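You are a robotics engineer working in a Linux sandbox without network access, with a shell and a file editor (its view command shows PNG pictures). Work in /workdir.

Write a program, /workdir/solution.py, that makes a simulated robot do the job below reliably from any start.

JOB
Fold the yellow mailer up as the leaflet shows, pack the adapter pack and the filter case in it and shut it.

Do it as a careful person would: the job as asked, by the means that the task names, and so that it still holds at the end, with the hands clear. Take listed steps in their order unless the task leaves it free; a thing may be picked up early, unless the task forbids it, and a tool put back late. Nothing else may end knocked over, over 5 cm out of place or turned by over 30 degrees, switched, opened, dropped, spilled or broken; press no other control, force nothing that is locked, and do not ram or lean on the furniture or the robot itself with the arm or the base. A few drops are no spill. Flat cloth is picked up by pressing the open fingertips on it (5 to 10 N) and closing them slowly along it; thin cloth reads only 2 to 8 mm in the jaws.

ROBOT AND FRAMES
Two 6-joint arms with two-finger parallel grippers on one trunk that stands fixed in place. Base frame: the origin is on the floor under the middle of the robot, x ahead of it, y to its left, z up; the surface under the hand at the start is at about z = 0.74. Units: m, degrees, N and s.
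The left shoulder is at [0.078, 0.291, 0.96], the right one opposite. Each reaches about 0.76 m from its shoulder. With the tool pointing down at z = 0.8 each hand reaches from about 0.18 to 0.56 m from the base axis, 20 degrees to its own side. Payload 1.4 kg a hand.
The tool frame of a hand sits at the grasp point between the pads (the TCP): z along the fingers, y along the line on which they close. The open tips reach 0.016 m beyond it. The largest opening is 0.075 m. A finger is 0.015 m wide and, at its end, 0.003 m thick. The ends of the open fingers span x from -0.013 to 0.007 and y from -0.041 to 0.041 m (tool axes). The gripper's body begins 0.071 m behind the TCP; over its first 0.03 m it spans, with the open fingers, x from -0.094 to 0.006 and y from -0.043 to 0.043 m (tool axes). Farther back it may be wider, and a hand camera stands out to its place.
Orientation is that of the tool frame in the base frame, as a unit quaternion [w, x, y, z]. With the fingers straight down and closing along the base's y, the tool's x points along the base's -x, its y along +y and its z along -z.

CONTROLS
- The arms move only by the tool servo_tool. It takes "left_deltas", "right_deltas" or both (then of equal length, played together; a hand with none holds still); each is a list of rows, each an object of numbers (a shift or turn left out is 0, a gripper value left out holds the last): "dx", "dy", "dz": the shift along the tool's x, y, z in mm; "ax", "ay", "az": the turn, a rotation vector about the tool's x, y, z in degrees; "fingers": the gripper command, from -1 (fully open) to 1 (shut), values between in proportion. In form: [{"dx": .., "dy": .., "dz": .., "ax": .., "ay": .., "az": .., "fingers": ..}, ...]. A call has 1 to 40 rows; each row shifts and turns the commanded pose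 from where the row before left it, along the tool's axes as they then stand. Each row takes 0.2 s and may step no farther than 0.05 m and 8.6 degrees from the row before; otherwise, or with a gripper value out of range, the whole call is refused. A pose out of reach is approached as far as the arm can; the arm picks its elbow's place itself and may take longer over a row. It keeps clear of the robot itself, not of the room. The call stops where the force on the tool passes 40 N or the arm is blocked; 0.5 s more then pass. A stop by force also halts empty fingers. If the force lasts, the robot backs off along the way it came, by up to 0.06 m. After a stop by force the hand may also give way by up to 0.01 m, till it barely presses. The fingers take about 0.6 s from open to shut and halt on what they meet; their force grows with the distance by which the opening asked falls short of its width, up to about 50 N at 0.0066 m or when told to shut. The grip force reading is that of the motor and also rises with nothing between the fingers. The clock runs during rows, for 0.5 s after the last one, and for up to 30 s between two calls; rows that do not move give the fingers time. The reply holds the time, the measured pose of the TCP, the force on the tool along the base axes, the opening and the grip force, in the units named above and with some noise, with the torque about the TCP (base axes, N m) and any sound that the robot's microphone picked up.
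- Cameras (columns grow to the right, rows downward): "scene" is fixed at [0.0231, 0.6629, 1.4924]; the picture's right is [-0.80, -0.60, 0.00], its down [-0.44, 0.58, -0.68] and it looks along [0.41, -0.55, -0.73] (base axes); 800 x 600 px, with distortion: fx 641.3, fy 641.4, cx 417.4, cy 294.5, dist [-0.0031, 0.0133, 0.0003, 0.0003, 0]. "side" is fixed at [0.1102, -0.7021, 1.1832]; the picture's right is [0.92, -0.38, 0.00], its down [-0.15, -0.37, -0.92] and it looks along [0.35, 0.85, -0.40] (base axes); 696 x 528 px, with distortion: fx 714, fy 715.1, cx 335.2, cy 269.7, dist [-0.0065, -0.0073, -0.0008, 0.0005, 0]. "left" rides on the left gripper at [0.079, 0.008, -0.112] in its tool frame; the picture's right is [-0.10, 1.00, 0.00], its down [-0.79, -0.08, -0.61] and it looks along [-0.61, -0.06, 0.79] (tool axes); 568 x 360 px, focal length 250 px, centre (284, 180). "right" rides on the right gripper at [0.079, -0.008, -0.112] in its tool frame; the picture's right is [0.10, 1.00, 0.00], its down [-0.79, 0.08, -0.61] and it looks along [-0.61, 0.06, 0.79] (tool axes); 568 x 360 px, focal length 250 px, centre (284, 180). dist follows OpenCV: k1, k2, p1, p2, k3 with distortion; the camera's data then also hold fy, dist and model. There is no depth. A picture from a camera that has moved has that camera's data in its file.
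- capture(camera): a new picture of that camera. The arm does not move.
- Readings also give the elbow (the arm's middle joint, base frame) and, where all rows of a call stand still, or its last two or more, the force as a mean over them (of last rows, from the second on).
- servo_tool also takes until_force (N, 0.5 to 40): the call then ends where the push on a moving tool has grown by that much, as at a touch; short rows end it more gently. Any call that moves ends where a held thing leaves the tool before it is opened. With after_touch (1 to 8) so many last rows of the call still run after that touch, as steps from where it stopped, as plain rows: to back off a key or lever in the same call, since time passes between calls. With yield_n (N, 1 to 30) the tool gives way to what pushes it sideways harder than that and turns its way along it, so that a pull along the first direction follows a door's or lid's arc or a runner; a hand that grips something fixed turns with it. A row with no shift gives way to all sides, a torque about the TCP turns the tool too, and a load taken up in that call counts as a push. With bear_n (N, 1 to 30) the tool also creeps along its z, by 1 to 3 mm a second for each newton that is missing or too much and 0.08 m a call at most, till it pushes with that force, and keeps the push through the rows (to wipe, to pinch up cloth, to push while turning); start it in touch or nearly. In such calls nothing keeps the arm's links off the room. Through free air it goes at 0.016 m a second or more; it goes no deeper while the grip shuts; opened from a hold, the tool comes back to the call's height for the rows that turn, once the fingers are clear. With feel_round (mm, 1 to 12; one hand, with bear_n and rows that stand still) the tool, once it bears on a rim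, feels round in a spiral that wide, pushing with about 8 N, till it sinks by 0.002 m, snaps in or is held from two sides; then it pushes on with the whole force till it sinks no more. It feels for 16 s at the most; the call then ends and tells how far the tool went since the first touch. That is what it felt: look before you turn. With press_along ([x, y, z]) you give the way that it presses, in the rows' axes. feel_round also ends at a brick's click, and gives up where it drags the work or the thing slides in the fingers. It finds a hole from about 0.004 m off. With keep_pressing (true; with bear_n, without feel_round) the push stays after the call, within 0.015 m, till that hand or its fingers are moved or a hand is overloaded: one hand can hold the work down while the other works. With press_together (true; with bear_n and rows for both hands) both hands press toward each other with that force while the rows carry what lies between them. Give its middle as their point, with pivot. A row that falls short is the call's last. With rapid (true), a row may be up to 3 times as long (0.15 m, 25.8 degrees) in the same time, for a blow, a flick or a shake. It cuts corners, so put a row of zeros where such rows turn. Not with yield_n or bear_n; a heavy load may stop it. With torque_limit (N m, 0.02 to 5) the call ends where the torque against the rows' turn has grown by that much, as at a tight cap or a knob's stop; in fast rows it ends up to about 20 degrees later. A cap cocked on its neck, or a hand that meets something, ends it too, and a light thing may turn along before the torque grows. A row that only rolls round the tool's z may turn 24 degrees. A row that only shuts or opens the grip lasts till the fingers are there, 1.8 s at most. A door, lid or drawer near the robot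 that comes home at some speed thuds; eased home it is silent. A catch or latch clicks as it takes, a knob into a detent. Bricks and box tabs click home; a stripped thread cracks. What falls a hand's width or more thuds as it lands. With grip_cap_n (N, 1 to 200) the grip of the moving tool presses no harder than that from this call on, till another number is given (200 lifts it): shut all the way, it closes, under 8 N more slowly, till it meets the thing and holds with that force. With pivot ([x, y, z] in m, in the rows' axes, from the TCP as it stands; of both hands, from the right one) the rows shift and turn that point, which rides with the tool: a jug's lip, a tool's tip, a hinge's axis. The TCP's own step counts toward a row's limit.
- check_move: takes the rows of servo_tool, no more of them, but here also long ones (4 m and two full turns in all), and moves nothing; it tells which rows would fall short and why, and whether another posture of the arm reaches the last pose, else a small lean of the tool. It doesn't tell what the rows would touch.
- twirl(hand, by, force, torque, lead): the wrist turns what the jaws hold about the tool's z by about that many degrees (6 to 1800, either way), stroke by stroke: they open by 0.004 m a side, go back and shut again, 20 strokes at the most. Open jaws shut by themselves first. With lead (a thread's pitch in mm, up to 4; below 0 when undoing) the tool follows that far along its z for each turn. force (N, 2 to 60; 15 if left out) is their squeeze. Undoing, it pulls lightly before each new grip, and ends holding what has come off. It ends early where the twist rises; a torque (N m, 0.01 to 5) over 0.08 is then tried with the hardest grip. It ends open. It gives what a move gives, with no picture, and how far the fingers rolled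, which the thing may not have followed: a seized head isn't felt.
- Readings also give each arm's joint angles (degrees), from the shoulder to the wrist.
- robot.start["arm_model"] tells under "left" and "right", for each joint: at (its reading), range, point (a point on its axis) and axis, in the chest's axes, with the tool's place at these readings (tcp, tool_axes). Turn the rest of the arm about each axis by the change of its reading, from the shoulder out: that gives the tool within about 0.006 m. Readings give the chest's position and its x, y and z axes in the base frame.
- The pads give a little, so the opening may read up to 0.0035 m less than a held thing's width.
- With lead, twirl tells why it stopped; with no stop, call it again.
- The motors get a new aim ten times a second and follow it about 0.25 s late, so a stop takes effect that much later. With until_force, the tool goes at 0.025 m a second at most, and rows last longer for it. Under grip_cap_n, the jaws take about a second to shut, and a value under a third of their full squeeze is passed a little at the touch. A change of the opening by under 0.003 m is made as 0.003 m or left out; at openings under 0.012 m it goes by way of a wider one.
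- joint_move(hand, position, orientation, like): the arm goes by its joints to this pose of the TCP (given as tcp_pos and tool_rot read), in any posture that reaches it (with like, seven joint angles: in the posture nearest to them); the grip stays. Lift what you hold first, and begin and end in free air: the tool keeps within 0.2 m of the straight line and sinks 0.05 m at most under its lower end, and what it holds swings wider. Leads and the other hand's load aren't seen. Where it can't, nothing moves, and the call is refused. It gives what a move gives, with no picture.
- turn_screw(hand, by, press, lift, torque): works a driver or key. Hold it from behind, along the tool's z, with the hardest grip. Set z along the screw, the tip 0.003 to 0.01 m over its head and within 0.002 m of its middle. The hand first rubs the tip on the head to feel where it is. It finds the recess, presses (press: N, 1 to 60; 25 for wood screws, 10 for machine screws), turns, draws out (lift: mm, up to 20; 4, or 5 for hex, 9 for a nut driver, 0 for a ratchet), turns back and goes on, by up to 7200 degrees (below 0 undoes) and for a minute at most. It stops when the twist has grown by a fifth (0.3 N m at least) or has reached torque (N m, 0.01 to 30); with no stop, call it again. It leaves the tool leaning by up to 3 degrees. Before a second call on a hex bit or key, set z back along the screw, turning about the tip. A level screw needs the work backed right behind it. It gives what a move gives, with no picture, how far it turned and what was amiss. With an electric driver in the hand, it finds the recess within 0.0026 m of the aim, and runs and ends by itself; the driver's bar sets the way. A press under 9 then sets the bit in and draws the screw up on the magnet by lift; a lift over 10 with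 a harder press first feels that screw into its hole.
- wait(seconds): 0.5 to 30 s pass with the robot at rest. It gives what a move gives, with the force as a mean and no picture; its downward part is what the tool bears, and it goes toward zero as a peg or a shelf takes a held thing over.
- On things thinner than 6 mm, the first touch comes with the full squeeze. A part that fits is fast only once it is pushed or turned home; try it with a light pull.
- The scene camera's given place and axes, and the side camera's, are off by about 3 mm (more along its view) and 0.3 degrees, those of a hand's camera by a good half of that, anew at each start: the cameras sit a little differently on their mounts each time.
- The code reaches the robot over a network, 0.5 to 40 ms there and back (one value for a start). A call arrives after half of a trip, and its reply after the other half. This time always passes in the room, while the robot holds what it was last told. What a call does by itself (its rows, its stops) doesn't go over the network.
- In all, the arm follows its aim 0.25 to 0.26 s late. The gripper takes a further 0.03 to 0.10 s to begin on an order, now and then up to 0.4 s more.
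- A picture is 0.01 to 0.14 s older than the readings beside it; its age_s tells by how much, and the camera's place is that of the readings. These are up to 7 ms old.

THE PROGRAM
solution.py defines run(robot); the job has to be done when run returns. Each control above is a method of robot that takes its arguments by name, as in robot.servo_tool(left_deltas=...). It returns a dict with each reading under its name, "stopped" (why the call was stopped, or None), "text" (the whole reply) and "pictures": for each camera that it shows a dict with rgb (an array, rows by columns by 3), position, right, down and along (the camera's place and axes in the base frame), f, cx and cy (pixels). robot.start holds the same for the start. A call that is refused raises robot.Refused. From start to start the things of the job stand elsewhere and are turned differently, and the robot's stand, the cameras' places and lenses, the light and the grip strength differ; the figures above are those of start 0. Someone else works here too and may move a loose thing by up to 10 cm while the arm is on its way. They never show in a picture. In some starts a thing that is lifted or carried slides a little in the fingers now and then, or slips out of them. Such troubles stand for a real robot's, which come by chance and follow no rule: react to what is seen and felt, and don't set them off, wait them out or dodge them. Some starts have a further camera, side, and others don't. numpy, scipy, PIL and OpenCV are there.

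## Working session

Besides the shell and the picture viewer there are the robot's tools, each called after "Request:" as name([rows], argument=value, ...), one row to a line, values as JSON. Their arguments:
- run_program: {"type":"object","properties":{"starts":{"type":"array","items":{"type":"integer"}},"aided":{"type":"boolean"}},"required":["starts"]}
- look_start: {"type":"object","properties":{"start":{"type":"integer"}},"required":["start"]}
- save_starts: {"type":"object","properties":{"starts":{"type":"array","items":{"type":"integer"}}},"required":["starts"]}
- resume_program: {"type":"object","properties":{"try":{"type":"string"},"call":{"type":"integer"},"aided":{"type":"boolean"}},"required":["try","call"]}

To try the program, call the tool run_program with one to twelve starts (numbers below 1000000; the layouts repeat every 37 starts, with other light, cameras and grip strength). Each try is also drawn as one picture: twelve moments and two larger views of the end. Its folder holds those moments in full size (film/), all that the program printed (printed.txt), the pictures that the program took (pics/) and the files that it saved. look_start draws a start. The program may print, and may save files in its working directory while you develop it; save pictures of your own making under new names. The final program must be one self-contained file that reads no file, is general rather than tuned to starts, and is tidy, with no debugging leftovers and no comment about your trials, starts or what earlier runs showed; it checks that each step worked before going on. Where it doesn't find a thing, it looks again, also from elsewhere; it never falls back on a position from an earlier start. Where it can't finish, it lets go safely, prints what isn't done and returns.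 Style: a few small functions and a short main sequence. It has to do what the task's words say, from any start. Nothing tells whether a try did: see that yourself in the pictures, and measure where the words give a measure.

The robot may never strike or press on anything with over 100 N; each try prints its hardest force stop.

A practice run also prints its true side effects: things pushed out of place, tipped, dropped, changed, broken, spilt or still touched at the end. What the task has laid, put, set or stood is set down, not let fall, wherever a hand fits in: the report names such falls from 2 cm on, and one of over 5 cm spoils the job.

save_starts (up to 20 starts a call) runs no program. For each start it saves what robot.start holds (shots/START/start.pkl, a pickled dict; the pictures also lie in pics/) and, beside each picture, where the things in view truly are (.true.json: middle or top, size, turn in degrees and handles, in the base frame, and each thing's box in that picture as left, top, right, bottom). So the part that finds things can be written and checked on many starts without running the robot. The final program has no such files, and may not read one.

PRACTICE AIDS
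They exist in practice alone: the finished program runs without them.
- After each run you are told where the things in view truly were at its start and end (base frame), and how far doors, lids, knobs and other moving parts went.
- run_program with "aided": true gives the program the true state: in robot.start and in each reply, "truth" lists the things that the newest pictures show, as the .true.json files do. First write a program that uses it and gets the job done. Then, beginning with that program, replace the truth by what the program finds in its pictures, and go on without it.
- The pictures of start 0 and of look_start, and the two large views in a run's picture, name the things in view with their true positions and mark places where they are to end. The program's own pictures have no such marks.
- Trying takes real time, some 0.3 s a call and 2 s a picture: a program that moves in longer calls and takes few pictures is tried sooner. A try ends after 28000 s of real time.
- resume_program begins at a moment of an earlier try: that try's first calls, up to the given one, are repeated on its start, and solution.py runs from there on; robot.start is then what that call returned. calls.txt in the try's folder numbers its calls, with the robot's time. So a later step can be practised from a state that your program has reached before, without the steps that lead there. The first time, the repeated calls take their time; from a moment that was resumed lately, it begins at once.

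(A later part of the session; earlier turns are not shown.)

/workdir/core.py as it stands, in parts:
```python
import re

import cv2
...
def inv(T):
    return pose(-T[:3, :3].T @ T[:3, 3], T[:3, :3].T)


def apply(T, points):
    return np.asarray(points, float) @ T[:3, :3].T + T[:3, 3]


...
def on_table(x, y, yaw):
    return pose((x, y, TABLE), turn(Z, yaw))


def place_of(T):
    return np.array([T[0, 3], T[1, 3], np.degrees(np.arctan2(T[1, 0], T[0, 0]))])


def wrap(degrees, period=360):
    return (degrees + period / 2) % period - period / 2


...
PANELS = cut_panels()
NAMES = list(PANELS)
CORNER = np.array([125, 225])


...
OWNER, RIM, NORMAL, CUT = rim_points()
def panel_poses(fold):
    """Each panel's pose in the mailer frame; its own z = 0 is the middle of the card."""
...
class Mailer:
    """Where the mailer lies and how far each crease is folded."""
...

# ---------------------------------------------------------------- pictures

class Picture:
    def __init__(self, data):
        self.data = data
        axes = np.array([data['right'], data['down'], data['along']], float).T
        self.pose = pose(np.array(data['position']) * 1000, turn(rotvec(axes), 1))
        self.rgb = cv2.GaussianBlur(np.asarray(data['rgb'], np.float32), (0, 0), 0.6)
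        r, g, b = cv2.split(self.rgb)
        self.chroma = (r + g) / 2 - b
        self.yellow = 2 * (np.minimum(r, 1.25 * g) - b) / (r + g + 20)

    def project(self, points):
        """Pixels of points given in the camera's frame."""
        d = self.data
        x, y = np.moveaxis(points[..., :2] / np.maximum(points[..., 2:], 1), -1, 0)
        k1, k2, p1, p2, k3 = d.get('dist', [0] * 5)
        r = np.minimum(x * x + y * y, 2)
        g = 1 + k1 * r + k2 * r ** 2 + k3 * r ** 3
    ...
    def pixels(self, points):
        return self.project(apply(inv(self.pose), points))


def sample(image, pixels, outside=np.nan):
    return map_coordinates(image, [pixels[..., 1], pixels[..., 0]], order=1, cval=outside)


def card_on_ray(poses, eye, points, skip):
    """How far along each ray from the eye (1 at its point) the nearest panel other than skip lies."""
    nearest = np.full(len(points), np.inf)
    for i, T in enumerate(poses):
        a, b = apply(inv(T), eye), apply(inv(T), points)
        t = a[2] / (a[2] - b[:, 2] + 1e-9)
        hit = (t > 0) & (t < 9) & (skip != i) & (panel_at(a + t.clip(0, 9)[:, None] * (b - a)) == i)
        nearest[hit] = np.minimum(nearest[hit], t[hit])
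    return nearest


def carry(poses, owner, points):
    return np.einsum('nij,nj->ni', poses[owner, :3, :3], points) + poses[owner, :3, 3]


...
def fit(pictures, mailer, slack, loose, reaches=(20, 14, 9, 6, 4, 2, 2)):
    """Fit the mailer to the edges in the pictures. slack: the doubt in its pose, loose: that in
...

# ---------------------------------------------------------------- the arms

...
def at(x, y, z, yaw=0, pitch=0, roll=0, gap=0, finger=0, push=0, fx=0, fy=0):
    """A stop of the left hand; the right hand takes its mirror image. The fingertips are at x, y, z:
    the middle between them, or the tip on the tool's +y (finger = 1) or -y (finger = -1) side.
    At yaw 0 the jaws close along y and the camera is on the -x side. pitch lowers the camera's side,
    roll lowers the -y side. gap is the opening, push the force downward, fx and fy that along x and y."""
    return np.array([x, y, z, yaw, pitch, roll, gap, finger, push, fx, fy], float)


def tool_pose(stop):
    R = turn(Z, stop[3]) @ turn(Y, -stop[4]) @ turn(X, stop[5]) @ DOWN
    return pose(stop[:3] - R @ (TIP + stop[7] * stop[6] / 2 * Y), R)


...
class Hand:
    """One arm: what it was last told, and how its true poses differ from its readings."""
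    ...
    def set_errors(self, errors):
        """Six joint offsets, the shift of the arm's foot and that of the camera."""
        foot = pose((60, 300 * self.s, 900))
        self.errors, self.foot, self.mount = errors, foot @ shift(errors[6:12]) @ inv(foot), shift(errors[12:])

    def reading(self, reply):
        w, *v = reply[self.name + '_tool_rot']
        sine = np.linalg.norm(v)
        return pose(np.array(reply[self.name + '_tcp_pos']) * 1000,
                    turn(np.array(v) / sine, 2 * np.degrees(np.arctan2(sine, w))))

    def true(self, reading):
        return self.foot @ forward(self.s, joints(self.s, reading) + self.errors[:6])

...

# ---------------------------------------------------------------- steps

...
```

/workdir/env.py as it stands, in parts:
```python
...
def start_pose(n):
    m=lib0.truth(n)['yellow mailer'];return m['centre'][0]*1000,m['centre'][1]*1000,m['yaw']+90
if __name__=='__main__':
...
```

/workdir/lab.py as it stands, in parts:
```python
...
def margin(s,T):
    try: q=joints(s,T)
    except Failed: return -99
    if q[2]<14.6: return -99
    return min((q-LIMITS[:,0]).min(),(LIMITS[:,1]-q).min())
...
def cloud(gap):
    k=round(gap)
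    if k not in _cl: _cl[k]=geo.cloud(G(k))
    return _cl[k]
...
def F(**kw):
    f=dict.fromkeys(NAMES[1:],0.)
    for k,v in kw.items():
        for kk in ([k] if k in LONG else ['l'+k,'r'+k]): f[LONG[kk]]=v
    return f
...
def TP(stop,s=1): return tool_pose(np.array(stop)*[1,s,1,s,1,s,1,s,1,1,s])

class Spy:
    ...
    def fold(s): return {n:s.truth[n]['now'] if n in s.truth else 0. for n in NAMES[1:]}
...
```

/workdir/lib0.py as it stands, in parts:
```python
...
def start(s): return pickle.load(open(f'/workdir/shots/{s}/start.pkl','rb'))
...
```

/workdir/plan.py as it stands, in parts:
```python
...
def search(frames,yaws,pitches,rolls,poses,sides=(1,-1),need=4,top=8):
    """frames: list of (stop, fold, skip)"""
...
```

```bash
cd /workdir; cp core.py old/core_pre_final.py; cp solution.py old/s_pre_final.py
python - <<'E'
s=open('core.py').read()
i=s.index('# ---------------------------------------------------------------- pictures');j=s.index('# ---------------------------------------------------------------- the arms')
k=s.index('# ---------------------------------------------------------------- steps')
import os;os.makedirs('src',exist_ok=True)
open('src/a_model.py','w').write(s[:i]);open('src/b_see.py','w').write(s[i:j]);open('src/c_arms.py','w').write(s[j:k])
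E
python - <<'E'
p='/workdir/src/b_see.py';s=open(p).read()
s=s.replace("""        self.yellow = 2 * (np.minimum(r, 1.25 * g) - b) / (r + g + 20)
""","""        self.yellow = 2 * (np.minimum(r, 1.25 * g) - b) / (r + g + 20)
        self.dark = self.rgb.max(2) < 0.5 * np.median(self.rgb.max(2))
        self.card = self.votes(self.yellow > 0.62)

    def votes(self, mask):
        \"\"\"At half size: 1 in the mask, 0 where the robot's dark parts may hide it, -1 elsewhere.\"\"\"
        return np.where(mask, 1, self.dark - 1.0).astype(np.float32)[::2, ::2].copy()
""")
s=s.replace("""def card_on_ray(""",'''def covered(picture, votes, outlines):
    """The sum of the votes within these outlines, which are given in pixels."""
    mask = np.zeros(votes.shape, np.uint8)
    for outline in outlines:
        cv2.fillPoly(mask, [np.round(outline.clip(-4000, 4000) * 8).astype(np.int32)], 1, shift=4)
    return cv2.mean(votes, mask)[0] * cv2.countNonZero(mask)


def climb(score, starts, steps, rounds=4):
    """From the best of the starts, go on in ever smaller steps while the score rises."""
    best = np.array(max(starts, key=score), float)
    for k in range(rounds):
        while True:
            tries = [best, *(best + np.diag(steps) / 2 ** k), *(best - np.diag(steps) / 2 ** k)]
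            better = max(tries, key=score)
            if better is best:
                break
            best = better
    return best


def grid(*axes):
    return np.array(np.meshgrid(*axes)).reshape(len(axes), -1).T


def card_on_ray(''')
s+='''def match_outline(pictures, mailer, loose, places):
    """The mailer whose outline covers the most yellow and the least else, from the best of these places."""
    @functools.lru_cache(64)
    def corners(angles):
        return carry(panel_poses({**mailer.fold, **dict(zip(loose, angles))}), VERTEX_OWNER, VERTEX)

    def score(v):
        points = apply(on_table(*v[:3]), corners(tuple(v[3:])))
        return sum(covered(p, p.card, np.split(p.pixels(points), VERTEX_ENDS)) for p in pictures)

    angles = [mailer.fold[name] for name in loose]
    steps = np.r_[12, 12, 6, [12] * len(loose)]
    v = np.r_[climb(lambda place: score(np.r_[place, angles]), places, steps[:3], 2), angles]
    for k in range(3, len(v)):
        v = max([v, *(np.r_[v[:k], a, v[k + 1:]] for a in range(-20, 121, 10))], key=score)
    v = climb(score, [v], steps)
    return Mailer(on_table(*v[:3]), {**mailer.fold, **dict(zip(loose, v[3:]))})


'''
s=s.replace("def covered(picture, votes, outlines)","def covered(votes, outlines)").replace("covered(p, p.card,","covered(p.card,")
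open(p,'w').write(s)
p='/workdir/src/a_model.py';s=open(p).read()
s=s.replace("import re\n","import functools\nimport re\n")
s=s.replace("""CORNER = np.array([125, 225])
""","""VERTEX = np.array([(x, y, 0) for panel in PANELS.values() for x, y in panel[3]])
VERTEX_OWNER = np.array([i for i, panel in enumerate(PANELS.values()) for _ in panel[3]])
VERTEX_ENDS = np.flatnonzero(np.diff(VERTEX_OWNER)) + 1
CORNER = np.array([125, 225])
""")
open(p,'w').write(s)
E
cat > build.py <<'E'
import glob
open('/workdir/final.py','w').write(''.join(open(f).read() for f in sorted(glob.glob('/workdir/src/*.py'))).rstrip()+'\n')
E
python build.py
cat > t_find.py <<'E'
import time,lib0,env
from final import *
np.set_printoptions(precision=1,suppress=True,linewidth=200)
for n in range(37):
    s=lib0.start(n);t=time.time();P=[Picture(s['pictures']['scene'])]
    m=match_outline(P,Mailer(np.eye(4)),[],grid(range(250,600,50),range(-100,450,50),range(0,360,20)))
    e1=place_of(m.frame)-env.start_pose(n);e1[2]=wrap(e1[2])
    m,share=fit(P,m,[5,5,3,.3,.3,2],{},(6,4,2,2));e=place_of(m.frame)-env.start_pose(n);e[2]=wrap(e[2])
    print(n,e1,e,round(share,2),round(time.time()-t,1))
E
python t_find.py
```

```text
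0 [8.  1.5 0.5] [5.8 1.3 0.3] 0.96 0.5
1 [ 1.  -2.5 -0.8] [-0.5 -0.2 -0.4] 0.72 0.5
2 [-2.  -3.  -0.5] [ 0.8 -2.6 -0.3] 0.97 0.5
3 [ 1.5 -3.   0. ] [ 1.3 -2.9  0.1] 0.99 0.5
4 [ 3.   2.  -0.5] [1.2 3.  0.7] 0.57 0.7
5 [-3.  -2.   0.2] [-6.6 -2.1 -0.1] 0.81 0.5
6 [ 3.5 -8.5  0. ] [-1.6 -4.3 -0.1] 0.94 0.5
7 [ 3.5 -5.  -0.5] [3.7 0.6 0. ] 0.97 0.5
8 [-2.  10.5  1.2] [-0.3  6.1  0.4] 0.79 0.5
9 [ 2.  -5.   0.5] [-0.8 -2.1  0.6] 0.92 0.5
10 [  9. -10.   0.] [ 2.7 -4.9 -0. ] 0.94 0.5
11 [ 6.  -6.   0.5] [ 4.9 -1.6  0.5] 0.84 0.8
12 [-0.5 -7.  -1. ] [ 1.8 -2.9  0.1] 0.93 0.8
13 [ -4.  -10.   -0.5] [-0.2 -9.2 -0.2] 0.76 0.5
14 [-6. -5.  0.] [-4.8 -2.7 -0.2] 0.99 0.8
15 [-5.   2.5  0.5] [-2.8 -1.2 -0.1] 0.97 0.8
16 [ 7.   2.  -0.2] [ 5.   5.5 -0.3] 0.98 0.5
17 [-4.  -1.  -0.2] [-7.8  3.5  0. ] 0.85 0.5
18 [-4.5 -4.  -1. ] [-4.2 -3.  -0.2] 0.98 0.6
19 [-6.  -3.  -0.5] [-4.7 -2.3  0.3] 0.92 0.5
20 [-3.5  0.   0.5] [-5.8  4.7  0. ] 0.87 0.5
21 [-11.   3.  -0.] [-8.8  1.4  0.3] 0.98 0.5
22 [ 0.  1. -1.] [1.7 2.3 0.2] 0.9 0.5
23 [3.5 5.5 0. ] [ 2.5  3.2 -0.2] 0.92 0.5
24 [-5.  2. -1.] [-7.3 -1.6  0.1] 0.96 0.5
25 [-1.5 -3.  -0.2] [-0.4  1.2 -0.5] 0.82 0.5
26 [-2.  -1.5  0. ] [-1.2  1.6  0.4] 0.97 0.6
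27 [-2.  8. -0.] [-2.7  5.4  0.4] 0.71 0.6
28 [-6.  -6.  -0.2] [-5.7 -0.6 -0.6] 0.97 0.5
29 [-5.   2.  -0.2] [-4.9  4.8  0.2] 0.91 0.5
30 [ 1.  -1.   0.5] [-0.5  2.5  0.5] 0.73 0.5
31 [-3.  4.  0.] [-2.9  4.8 -0.3] 0.86 0.6
32 [ 3.   3.  -0.2] [ 2.4 -0.4 -0.1] 0.97 0.5
33 [ 8. -1.  0.] [ 6.2  0.6 -0.5] 0.77 0.5
34 [ 5. -5.  0.] [ 5.  -5.6 -0.2] 0.97 0.5
35 [ 2.  -0.5 -0. ] [4.7 1.9 0.1] 0.96 0.5
36 [8.5 6.  0. ] [ 9.9 -1.3 -0. ] 0.84 0.5
```

```bash
cd /workdir; cat > tp.py <<'E'
import glob,pickle,time,re
from final import *
np.set_printoptions(precision=1,suppress=True,linewidth=220)
SHORT={n:''.join(w[0] for w in n.split()) for n in NAMES[1:]};SHORT['lid']='lid'
LONG={v:k for k,v in SHORT.items()}
def load(f):
    d=pickle.load(open(f,'rb'));h=Hand(d['cam'],d['reply']);h.set_errors(d['errors'][d['cam']])
    p=Picture(d['pic']);r=h.reading(d['reply']);p.pose=h.true(r)@h.mount@inv(r)@p.pose;return p,d
def pairs(pat='runs/*/pic*.pkl'):
    fs=sorted(glob.glob(pat))
    for f in fs:
        n=int(re.search(r'pic(\d+)',f)[1]);g=f.replace(f'pic{n:03d}',f'pic{n+1:03d}')
        if g in fs:
            (a,da),(b,db)=load(f),load(g)
            if da['cam']=='left' and db['cam']=='right': yield f,[a,b],db
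def true_mailer(d):
    t=d['truth'];m=t['yellow mailer']
    return Mailer(on_table(m['centre'][0]*1000,m['centre'][1]*1000,m['yaw']+90),{n:t[n]['now'] if n in t else 0. for n in NAMES[1:]})
def names(s): return [LONG[kk] for k in s.split() for kk in ([k] if k in LONG else ['l'+k,'r'+k])]
def overlay(p,m):
    im=p.rgb[...,::-1].clip(0,255).astype(np.uint8).copy()
    for o in np.split(p.pixels(apply(m.frame,carry(panel_poses(m.fold),VERTEX_OWNER,VERTEX))),VERTEX_ENDS): cv2.polylines(im,[np.round(o*16).astype(np.int32)],True,(255,0,0),1,cv2.LINE_AA,4)
    return im
E
cat > t_loc.py <<'E'
from tp import *
rng=np.random.default_rng(0)
for f,P,d in pairs():
    T=true_mailer(d);box=T.fold['left inner wall']>60
    loose=names('bw lid lw tf') if box else names('fw bw fe be lid lw tf') if T.fold['back wall']>10 else names('fw fe')
    fold={**T.fold,**{n:T.fold[n]+rng.normal()*10 for n in loose}}
    c=place_of(T.frame)+rng.normal(size=3)*[50,50,10]
    t=time.time();m=match_outline(P,Mailer(T.frame,fold),loose,c+grid(range(-120,121,40),range(-120,121,40),[-20,0,20]));t1=time.time()-t
    m2,share=fit(P,m,[5,5,1,.5,.5,2],dict.fromkeys(loose,8),(9,6,4,2,2))
    print(f[5:8],f[-7:-4],place_of(m.frame)-place_of(T.frame),place_of(m2.frame)-place_of(T.frame),round(share,2),round(t1,1),' '.join(f'{SHORT[n]}{T.fold[n]:.0f}:{m.fold[n]-T.fold[n]:+.0f}/{m2.fold[n]-T.fold[n]:+.0f}' for n in loose))
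E
python t_loc.py
```

```text
039 030 [-0.8 -4.3 -0.1] [-0.4 -4.1 -0.3] 0.85 0.3 fw9:+5/+0 lfe0:-4/-1 rfe0:-4/-1
039 040 [ 1.7 -7.2 -0.3] [ 0.2 -4.4 -0.6] 0.78 0.2 fw85:+38/+40 lfe-6:+16/+10 rfe-6:+16/+11
039 065 [ 0.4 -5.2 -0.2] [ 1.3 -5.  -0.1] 0.64 0.2 fw69:+5/+1 lfe-6:+10/+12 rfe-6:+20/+19
042 065 [ 1.8 -5.3  0.5] [ 0.6 -4.7 -0.1] 0.77 0.2 fw85:+35/+35 lfe-6:+26/+19 rfe-6:+16/+14
044 065 [ 0.2 -4.2 -0.5] [ 0.1 -4.4 -0.4] 0.71 0.6 fw84:+3/+0 bw48:+2/-1 lfe-5:+1/+2 rfe-7:-5/+1 lbe-2:+0/+0 rbe-1:-4/+0 lid1:-1/+1 llw19:-0/+0 rlw-11:+8/+1 tf-0:-10/-4
045 064 [ 2.  -4.3 -0.5] [ 5.6 -3.  -0.9] 0.24 0.2 fw82:+8/+7 lfe-6:+5/-3 rfe-6:+1/-2
046 064 [ 1.9 -7.   0.3] [ 1.3 -4.6 -0. ] 0.69 0.2 fw85:+35/+34 lfe-6:+26/+18 rfe-6:+16/+15
047 064 [ 0.9 -3.8  0.1] [ 1.5 -5.7 -0.1] 0.65 0.5 fw84:+39/+37 bw64:-4/-2 lfe-6:+16/+12 rfe-6:+26/+19 lbe-1:+9/-1 rbe-1:-1/+0 lid7:+4/+2 llw0:+10/+0 rlw0:+4/+1 tf-1:+4/+0
048 063 [  4.2 -11.4  -0.3] [ 1.  -5.7 -0.4] 0.45 0.8 fw84:-4/+0 bw148:-68/-66 lfe-6:+2/+1 rfe-6:+129/+126 lbe-12:+2/+1 rbe-12:+30/+28 lid0:+10/+7 llw1:-4/-5 rlw0:+20/+8 tf-0:-4/-2
048 079 [ 2.  -4.9 -0.3] [ 0.3 -4.3 -0.3] 0.55 0.6 fw84:-3/+0 bw82:+8/+0 lfe6:+126/+126 rfe-7:-1/+0 lbe90:-3/-1 rbe-12:-4/-1 lid0:-10/-1 llw72:-18/-15 rlw0:-2/-0 tf-0:+3/-0
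048 095 [ 0.9 -3.6 -0.2] [-0.1 -4.  -0.8] 0.55 0.6 fw84:+36/+33 bw73:-2/+0 lfe5:+15/+8 rfe2:+16/+12 lbe90:+8/+2 rbe89:-2/+0 lid0:+7/+2 llw72:+10/+11 rlw71:+12/+7 tf-0:-14/-8
049 064 [-0.5 -3.8 -0.2] [-0.3 -4.1 -0.2] 0.65 0.7 fw84:+39/+42 bw96:-6/-8 lfe-6:+26/+25 rfe-6:+16/+9 lbe-13:-5/-2 rbe-13:+0/-2 lid1:-1/-1 llw0:-0/-0 rlw0:-7/-1 tf-1:+21/+21
049 084 [ 2.2 -7.5 -0.2] [ 1.1 -5.9 -0.2] 0.52 0.5 fw81:+39/+38 bw82:-2/-2 lfe78:+14/+14 rfe-6:+26/+21 lbe78:+16/+19 rbe-13:-1/-0 lid1:+8/+3 llw0:-2/-0 rlw0:-4/-1 tf-1:-18/-10
049 104 [ 1.  -4.3 -0.2] [ 0.6 -5.  -0.7] 0.51 0.8 fw82:+28/+29 bw82:-6/-3 lfe78:-60/-65 rfe79:-10/-10 lbe78:+16/+10 rbe78:+12/+6 lid1:+9/+3 llw0:+9/+2 rlw0:-2/+1 tf-1:-4/-2
051 120 [ 1.6 -6.3  0.5] [ 0.7 -4.8 -0.4] 0.54 0.5 fw85:+13/+14 bw82:+8/+1 lfe82:-14/-10 rfe79:+4/+4 lbe79:-7/-10 rbe78:+11/+5 lid0:-10/-1 llw0:-12/-0 rlw0:-8/-1 tf-1:+2/-1
053 064 [ 0.2 -4.2  0.3] [ 0.8 -4.6 -0. ] 0.61 0.6 fw76:+44/+42 bw94:+6/-1 lfe-6:+26/+19 rfe-6:+26/+20 lbe-30:-4/-2 rbe-30:-1/-1 lid-0:-7/-1 llw0:-2/-1 rlw0:-12/-2 tf-1:+31/+33
053 080 [ 0.3 -4.6 -0.1] [ 1.  -4.5 -0.6] 0.68 0.6 fw81:+42/+44 bw86:-6/-1 lfe-6:+16/+8 rfe87:+9/+9 lbe-30:-12/-3 rbe85:+11/+5 lid-0:+9/+1 llw0:+7/+1 rlw0:-0/-0 tf-1:-3/-0
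053 099 [ 1.3 -8.2  0.2] [ 1.1 -6.  -0.6] 0.46 0.5 fw82:+28/+33 bw92:-2/+0 lfe85:-10/-10 rfe87:+6/+6 lbe86:+7/+3 rbe85:+15/+14 lid-0:+5/+0 llw0:+1/+0 rlw0:-5/-1 tf-1:+4/+4
053 116 [ 2.7 -3.5 -0.9] [ 1.2 -5.  -0.5] 0.46 0.6 fw85:+23/+23 bw86:+4/-0 lfe85:-3/+2 rfe87:+16/+16 lbe86:+30/+29 rbe85:+8/+2 lid-1:-2/-0 llw-2:+2/+2 rlw0:-13/-2 tf-1:+1/-3
058 137 [ 80.8 -43.5 -12.9] [ 77.8 -46.1 -13.4] 0.06 0.4 bw88:-5/-8 lid0:+93/+96 llw0:+39/+40 rlw0:-38/-39 tf-1:-46/-47
060 129 [58.6  6.3  0.2] [57.2  7.  -0.4] 0.24 0.5 bw89:-102/-98 lid0:-41/-38 llw0:-17/-17 rlw0:+135/+135 tf-1:-124/-118
061 132 [ 2.6 -6.1 -0.2] [ 1.5 -5.9 -0.4] 0.47 0.3 bw89:+1/-1 lid0:-0/+0 llw0:-6/-0 rlw0:+1/-1 tf-1:+71/+71
061 151 [ 1.2 -7.1  2.3] [ 1.7 -5.4 -0.2] 0.46 0.3 bw89:+1/-1 lid0:-4/+0 llw0:-16/-14 rlw0:+8/+0 tf-1:+4/+2
062 168 [ 2.7 -6.4 -0.9] [ 1.1 -5.9 -0.8] 0.47 0.3 bw90:+10/+9 lid-1:-13/-13 llw16:-14/-6 rlw0:-18/-8 tf68:+16/+16
062 181 [ 4.1 -1.9 -0.3] [ 1.4 -3.9 -0.5] 0.43 0.3 bw90:+2/-0 lid-0:-1/+1 llw16:+4/-1 rlw79:+13/+7 tf68:+34/+34
063 171 [ 1.5 -5.7  0.5] [ 1.1 -5.4 -0.6] 0.47 0.4 bw90:+0/-0 lid-1:+1/+0 llw84:+20/+19 rlw0:+2/-1 tf67:+5/+6
063 187 [ 2.  -4.8 -0.2] [ 0.2 -5.  -0.5] 0.48 0.5 bw90:+2/+0 lid-1:+1/+1 llw84:+15/+6 rlw83:+15/+8 tf67:-1/-1
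065 202 [ 3.2 -4.1 -0.4] [ 1.3 -4.3 -0.1] 0.43 0.3 bw91:-9/-9 lid6:+20/+19 llw84:-38/-34 rlw83:-32/-30 tf67:-41/-41
066 204 [ 2.5 -4.5 -0.4] [ 0.5 -4.4 -0.5] 0.46 0.5 bw90:+10/+1 lid2:-18/-2 llw84:+7/-1 rlw83:+10/+1 tf70:+52/+52
068 168 [ 3.5 -3.7 -1.6] [ 0.8 -5.7 -0.8] 0.46 0.3 bw90:+10/+2 lid-1:-13/-3 llw90:+19/+17 rlw0:-8/-2 tf67:+22/+22
068 181 [ 2.  -4.4 -1.2] [ 0.6 -5.3 -0.5] 0.48 0.3 bw90:+8/+2 lid-1:-10/-4 llw90:+16/+10 rlw91:+17/+12 tf67:+10/+10
068 198 [ 4.6 -3.5 -0.9] [ 0.7 -5.6 -0.6] 0.56 0.3 bw91:+6/+1 lid91:-10/-2 llw90:-24/-24 rlw90:+3/+3 tf88:+2/-2
```

```bash
cd /workdir; python - <<'E'
from tp import *
rows=[]
for f in ('runs/039_start0/pic040.pkl','runs/053_start0/pic064.pkl','runs/053_start0/pic099.pkl','runs/068_start0/pic181.pkl'):
    for f,P,d in pairs(f.replace(f[-7:],'*.pkl')) if 0 else [x for x in pairs(f[:-7]+'*.pkl') if x[0]==f]:
        rows.append(np.hstack([p.rgb[::-1,::-1,::-1].clip(0,255).astype(np.uint8) for p in P]))
cv2.imwrite('v/a.png',np.vstack(rows))
E
```

```text
(no output)
```

View /workdir/v/a.png

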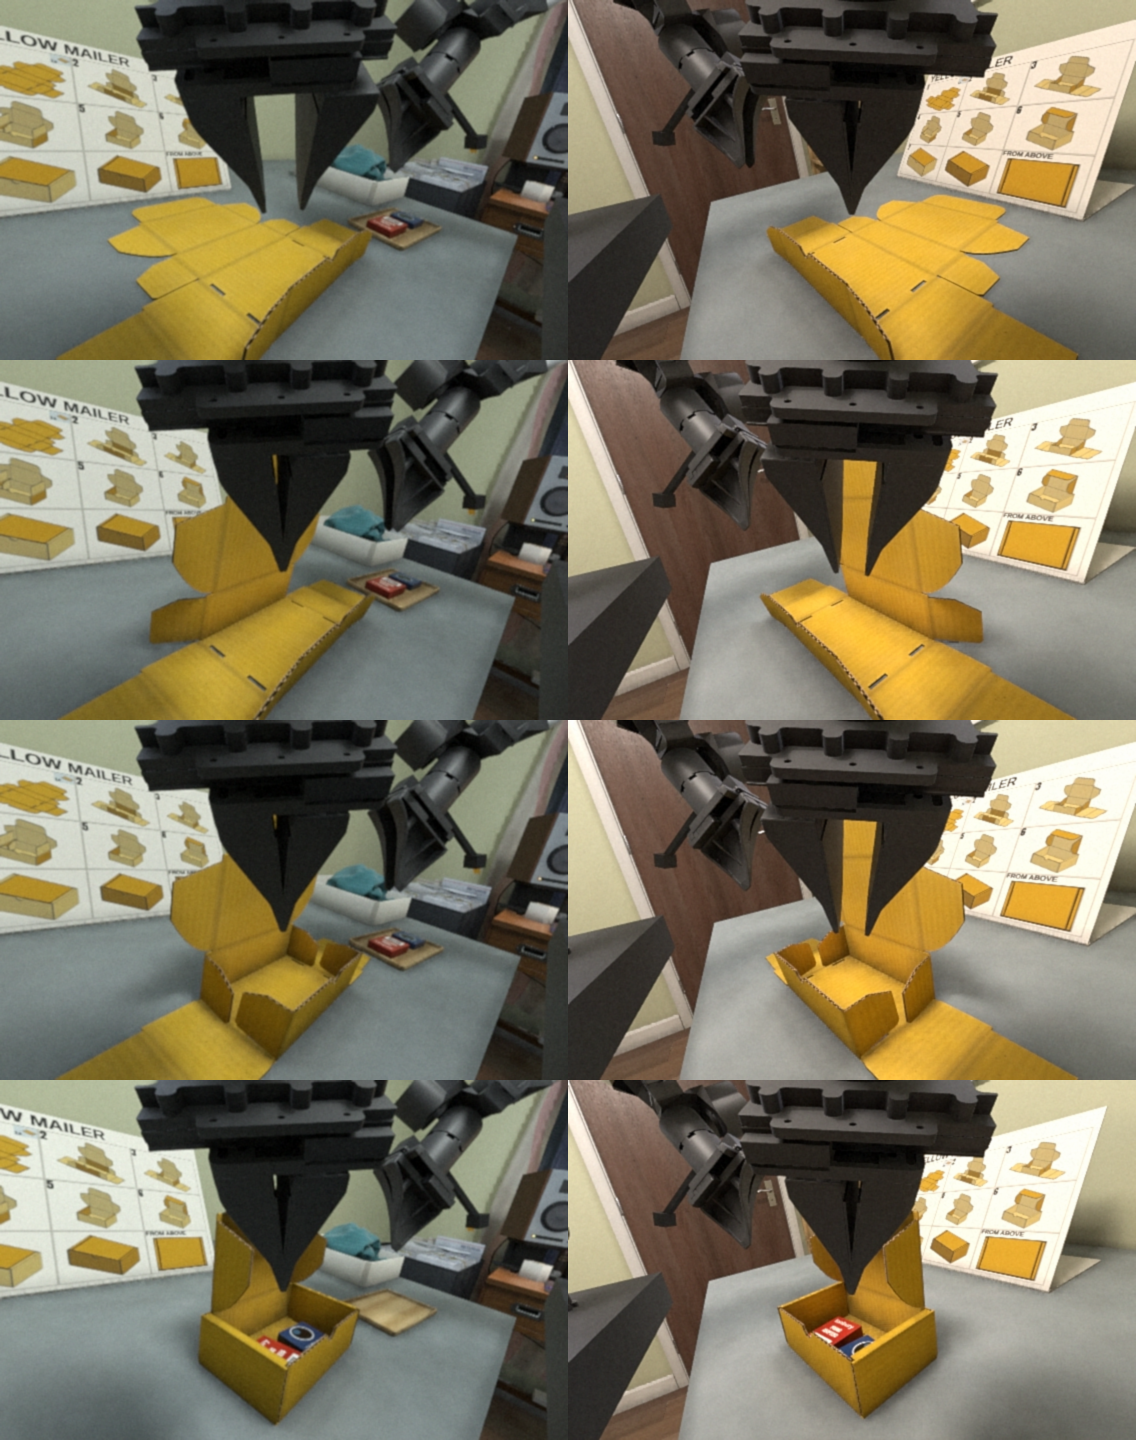

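```bash
cd /workdir; python - <<'E'
p='/workdir/src/b_see.py';s=open(p).read()
i=s.index('def match_outline')
s=s[:i]+'''def match_outline(pictures, mailer, places):
    """The mailer at the place where its outline covers the most yellow and the least else."""
    corners = carry(panel_poses(mailer.fold), VERTEX_OWNER, VERTEX)

    def score(place):
        points = apply(on_table(*place), corners)
        return sum(covered(p.card, np.split(p.pixels(points), VERTEX_ENDS)) for p in pictures)

    return Mailer(on_table(*climb(score, places, [16, 16, 8])), mailer.fold)


def line_score(picture, mailer):
    """How well the card's cut edges fall on lines in the picture."""
    poses = inv(picture.pose) @ mailer.frame @ panel_poses(mailer.fold)
    points = carry(poses, OWNER[CUT], RIM[CUT])
    pixel = picture.project(points)
    du, dv = (picture.project(carry(poses, OWNER[CUT], RIM[CUT] + np.cross(NORMAL[CUT], Z))) - pixel).T
    along = (sample(picture.lines[0], pixel, 0) * (dv * dv - du * du) - sample(picture.lines[1], pixel, 0) * 2 * du * dv)
    length = np.hypot(du, dv) + 1e-6
    found = np.tanh(along.clip(0) / length ** 2 / C ** 2) - B
    shown = (card_on_ray(poses, np.zeros(3), points, OWNER[CUT]) > 0.99) & (points[:, 2] > 40)
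    return (found * shown * length.clip(0, 1) * sample(picture.near_card, pixel, 0)).sum()
C,B,PR,W=.05,.3,.1,.01

def match_creases(pictures, mailer, loose):
    """Turn each loose crease in its turn to the angle that agrees best with the pictures."""
    def score(name, angle):
        tried = Mailer(mailer.frame, {**fold, name: angle})
        corners = carry(mailer.frame @ panel_poses(tried.fold), VERTEX_OWNER, VERTEX)
        return sum(line_score(p, tried) + W * covered(p.card, np.split(p.pixels(corners), VERTEX_ENDS))
                   for p in pictures) - PR * min(abs(angle - mailer.fold[name]), 30)

    fold = dict(mailer.fold)
    for name in sorted(loose, key=NAMES.index):
        fold[name] = max(np.arange(-36.0, 121, 3), key=lambda angle: score(name, angle))
    return Mailer(mailer.frame, fold)


'''
s=s.replace("""        self.card = self.votes(self.yellow > 0.62)
""","""        self.card = self.votes(self.yellow > 0.62)
        robot = cv2.morphologyEx(np.uint8(self.dark & (self.yellow < 0.3)), cv2.MORPH_OPEN, np.ones((5, 5)))
        self.near_card = 1.0 - cv2.dilate(robot, np.ones((7, 7)))
        dv, du = np.gradient(np.log(r + g + 30))
        gate = cv2.dilate(np.uint8(self.yellow > 0.62), np.ones((5, 5)))
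        self.lines = [cv2.GaussianBlur(gate * a, (0, 0), 1.3) for a in (du * du - dv * dv, 2 * du * dv)]
""")
open(p,'w').write(s)
E
python build.py
cat > t_loc.py <<'E'
from tp import *
import final,sys
if len(sys.argv)>1: final.C,final.B,final.PR,final.W=eval(sys.argv[1])
rng=np.random.default_rng(0);E=[]
for f,P,d in pairs():
    if f[5:8] in('045','058','060','042','046') or f[5:8]+f[-7:-4]=='048063': continue
    T=true_mailer(d);box=T.fold['left inner wall']>60
    loose=names('lid lw tf') if box else names('fw bw fe be lid lw') if T.fold['back wall']>10 else names('fw fe')
    fold={**T.fold,**{n:T.fold[n]+rng.normal()*(4 if SHORT[n] in('lid','fw','bw') else 10) for n in loose}}
    c=place_of(T.frame)+rng.normal(size=3)*[50,50,10]
    t=time.time();m=match_outline(P,Mailer(T.frame,fold),c+grid(range(-120,121,40),range(-120,121,40),[-20,0,20]))
    m.frame=fit(P,m,[8,8,1,.5,.5,3],dict.fromkeys(loose,8),(14,9,6,4,2))[0].frame
    m=match_creases(P,m,loose)
    m2,share=fit(P,m,[3,3,1,.5,.5,1],dict.fromkeys(loose,2),(3,2,2));t1=time.time()-t
    E+=[(m.fold[n]-T.fold[n],m2.fold[n]-T.fold[n]) for n in loose]
    if len(sys.argv)<3: print(f[5:8],f[-7:-4],place_of(m2.frame)-place_of(T.frame),round(share,2),round(t1,1),' '.join(f'{SHORT[n]}{T.fold[n]:.0f}:{m.fold[n]-T.fold[n]:+.0f}/{m2.fold[n]-T.fold[n]:+.0f}' for n in loose))
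E=np.abs(E);print(len(E),(E>3).sum(0),(E>6).sum(0),(E>15).sum(0))
E
python t_loc.py
```

```text
039 030 [-0.2 -4.1 -0.3] 0.85 1.0 fw9:-0/-0 lfe0:+3/+1 rfe0:+3/+1
039 040 [ 0.8 -4.7 -0.4] 0.73 0.9 fw85:+2/+0 lfe-6:-0/+0 rfe-6:-3/-1
039 065 [ 1.5 -5.  -0.1] 0.71 1.0 fw69:+0/-0 lfe-6:+6/+6 rfe-6:-0/+0
044 065 [ 0.1 -4.4 -0.4] 0.69 2.4 fw84:+3/+0 bw48:-3/-2 lfe-5:-1/+1 rfe-7:+1/+1 lbe-2:+2/+1 rbe-1:+4/+2 lid1:+5/+3 llw19:+2/+1 rlw-11:-4/-3
047 064 [ 2.3 -5.6 -0. ] 0.64 2.7 fw84:-0/-0 bw64:+2/+0 lfe-6:-0/+0 rfe-6:-0/+0 lbe-1:+1/-1 rbe-1:+1/+0 lid7:-4/-1 llw0:-0/-1 rlw0:+3/+1
048 079 [ 0.2 -4.7 -0.3] 0.46 2.7 fw84:+3/+1 bw82:-7/-5 lfe6:+0/-0 rfe-7:-2/-1 lbe90:-0/+0 rbe-12:+6/+5 lid0:+8/+6 llw72:+6/+6 rlw0:+3/+3
048 095 [-0.2 -4.2 -0.8] 0.54 2.6 fw84:-0/+1 bw73:-1/-0 lfe5:+1/-1 rfe2:+1/-0 lbe90:+3/+2 rbe89:+1/+1 lid0:-0/+0 llw72:-15/-15 rlw71:+1/-0
049 064 [ 0.5 -4.1 -0.1] 0.57 2.7 fw84:-0/-1 bw96:-8/-8 lfe-6:-0/+1 rfe-6:-0/+0 lbe-13:+4/+1 rbe-13:+4/+1 lid1:+2/+2 llw0:-3/-1 rlw0:-0/+0
049 084 [ 1.6 -6.  -0.2] 0.53 2.5 fw81:+0/+0 bw82:+2/+1 lfe78:-0/-1 rfe-6:-0/-0 lbe78:+0/-1 rbe-13:+1/-1 lid1:-4/-2 llw0:+3/+1 rlw0:+3/+1
049 104 [ 1.1 -5.1 -0.7] 0.56 2.4 fw82:+2/+0 bw82:+2/+1 lfe78:-0/-1 rfe79:-1/-1 lbe78:+0/-0 rbe78:+0/-1 lid1:-1/-2 llw0:-3/-2 rlw0:-6/-3
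051 120 [ 0.7 -4.7 -0.5] 0.54 2.4 fw85:+2/+0 bw82:+6/+5 lfe82:-1/-1 rfe79:-1/-1 lbe79:+2/+2 rbe78:+0/-1 lid0:-9/-8 llw0:-0/-1 rlw0:-6/-6
053 064 [ 1.1 -4.5 -0.1] 0.54 2.4 fw76:+2/+1 bw94:-4/-3 lfe-6:-0/+1 rfe-6:+3/+3 lbe-30:+0/+1 rbe-30:+0/+0 lid-0:+3/+1 llw0:+6/+3 rlw0:+3/+2
053 080 [ 1.5 -4.3 -0.7] 0.57 2.4 fw81:+3/+1 bw86:-2/-1 lfe-6:-3/-1 rfe87:-0/-0 lbe-30:+3/+2 rbe85:-1/-1 lid-0:+0/+1 llw0:+6/+3 rlw0:+3/+1
053 099 [ 1.4 -6.  -0.6] 0.44 2.2 fw82:+2/-0 bw92:+1/+1 lfe85:+2/+2 rfe87:+0/+0 lbe86:+1/+1 rbe85:+2/+2 lid-0:+3/+3 llw0:-9/-9 rlw0:-9/-8
053 116 [ 1.4 -5.  -0.5] 0.5 2.3 fw85:+2/+1 bw86:+1/+1 lfe85:+2/+2 rfe87:+0/-0 lbe86:-2/-2 rbe85:-1/-1 lid-1:-2/-2 llw-2:+2/+1 rlw0:-3/-2
061 132 [ 1.5 -5.9 -0.4] 0.47 1.2 lid0:-0/+0 llw0:-3/-2 rlw0:-3/-2 tf-1:-2/-2
061 151 [ 1.7 -5.5 -0.3] 0.47 1.2 lid0:-3/-1 llw0:+3/+1 rlw0:-0/+0 tf-1:+19/+19
062 168 [ 1.  -5.9 -0.9] 0.47 1.2 lid-1:-2/-1 llw16:+5/+2 rlw0:-0/-0 tf68:-2/-2
062 181 [ 1.3 -3.9 -0.3] 0.5 1.2 lid-0:+0/+0 llw16:-4/-2 rlw79:+2/-0 tf68:-5/-5
063 171 [ 1.1 -5.4 -0.6] 0.44 1.2 lid-1:-5/-4 llw84:-30/-29 rlw0:+6/+4 tf67:+5/+5
063 187 [ 0.1 -5.  -0.4] 0.5 1.2 lid-1:+1/-0 llw84:+0/-1 rlw83:+1/-0 tf67:-7/-7
065 202 [ 1.3 -4.3 -0.2] 0.49 1.3 lid6:+0/-0 llw84:-3/-1 rlw83:-2/-0 tf67:-13/-13
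066 204 [ 0.7 -4.6 -0.6] 0.5 1.4 lid2:+0/-1 llw84:-2/-1 rlw83:-2/-1 tf70:+5/+5
068 168 [ 0.8 -5.9 -0.9] 0.45 1.5 lid-1:-2/-0 llw90:+3/+1 rlw0:-0/-0 tf67:-16/-16
068 181 [ 0.5 -5.5 -0.5] 0.49 1.4 lid-1:+1/-0 llw90:-0/-1 rlw91:-1/-0 tf67:-4/-4
068 198 [ 0.7 -5.5 -0.7] 0.56 1.3 lid91:+14/+14 llw90:-9/-9 rlw90:-10/-9 tf88:-10/-9
161 [51 31] [18 16] [3 3]
```

```bash
cd /workdir; cat > t_view.py <<'E'
from tp import *
import lab,itertools
p,d=load('runs/068_start0/pic181.pkl');h=Hand('left',d['reply']);q=Picture(d['pic']);on=inv(h.reading(d['reply']))@q.pose
def mask(gap):
    m=np.zeros((360,568),np.uint8)
    for u,v in p.project(apply(inv(on),lab.cloud(gap))).clip(-999,999): cv2.circle(m,(int(u),int(v)),7,1,-1)
    m[270:,130:440]=1
    return cv2.morphologyEx(m,cv2.MORPH_CLOSE,np.ones((15,15)))
M={g:mask(g) for g in(0,75)}
fold=lab.F(fw=90,bw=90,fe=90,be=90,ow=90,wt=82,iw=98,lw=90,tf=67);PP=panel_poses(fold);pts=carry(PP,OWNER,RIM)
sel={k:np.isin(OWNER,[NAMES.index(n) for n in names(k)])&CUT for k in('lw','tf','fw','bw ow')}
out=[]
for x,y,z,yaw,pitch,roll,gap in itertools.product((-110,-80,-50),(130,170),(150,190,230),(-70,-55,-40,-10,5),(25,35,45),(-15,0,15),(0,)):
    s=at(x,y,z,yaw,pitch,roll,gap);T=tool_pose(s);px=p.project(apply(inv(T@on),pts));ok=(px>8).all(1)&(px<(560,352)).all(1);u,v=px.astype(int).T
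    ok&=M[gap][v.clip(0,359),u.clip(0,567)]==0
    fr=[ok[k].mean() for k in sel.values()]
    if min(fr)<.9: continue
    mg=min(lab.margin(sg,on_table(*w)@lab.TP(s,sg)) for sg in(1,-1) for w in((395,130,10),(385,180,10),(420,150,10)))
    out.append((round(min(fr),2),round(mg),s[:7],(T@on)[:3,3].round()))
for o in sorted(out,key=lambda o:(-min(o[1],12),-o[0]))[:22]: print(*o)
E
python t_view.py
```

```text
1.0 23 [-110.  130.  230.    5.   25.    0.    0.] [-233.  127.  313.]
1.0 20 [-110.  170.  150.    5.   35.  -15.    0.] [-245.  199.  206.]
1.0 35 [-110.  170.  190.    5.   25.  -15.    0.] [-233.  200.  268.]
1.0 27 [-110.  170.  230.  -10.   25.    0.    0.] [-229.  199.  313.]
1.0 27 [-110.  170.  230.    5.   25.  -15.    0.] [-233.  200.  308.]
1.0 27 [-110.  170.  230.    5.   25.    0.    0.] [-233.  167.  313.]
1.0 31 [-80. 130. 190.   5.  25.   0.   0.] [-203.  127.  273.]
1.0 31 [-80. 170. 230. -10.  25.   0.   0.] [-199.  199.  313.]
0.98 31 [-110.  170.  190.  -10.   35.    0.    0.] [-242.  201.  251.]
0.97 32 [-110.  130.  190.    5.   35.    0.    0.] [-245.  126.  251.]
0.95 19 [-110.  130.  150.  -70.   45.  -15.    0.] [-120.  275.  182.]
0.95 16 [-80. 170. 150. -10.  45.   0.   0.] [-220.  203.  186.]
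0.95 26 [-80. 170. 230. -10.  25. -15.   0.] [-191.  231.  308.]
0.95 39 [-50. 170. 190. -10.  25.   0.   0.] [-169.  199.  273.]
0.94 13 [-110.  170.  150.    5.   45.  -15.    0.] [-252.  198.  182.]
0.94 36 [-110.  170.  190.    5.   25.    0.    0.] [-233.  167.  273.]
0.94 18 [-110.  170.  230.  -10.   25.   15.    0.] [-234.  166.  311.]
0.94 40 [-80. 170. 190.   5.  25. -15.   0.] [-203.  200.  268.]
0.92 29 [-110.  170.  150.    5.   25.    0.    0.] [-233.  167.  233.]
0.92 33 [-110.  170.  230.  -10.   35.    0.    0.] [-242.  201.  291.]
0.92 31 [-80. 170. 150.   5.  25. -15.   0.] [-203.  200.  228.]
0.92 23 [-80. 170. 150.   5.  35. -15.   0.] [-215.  199.  206.]
```

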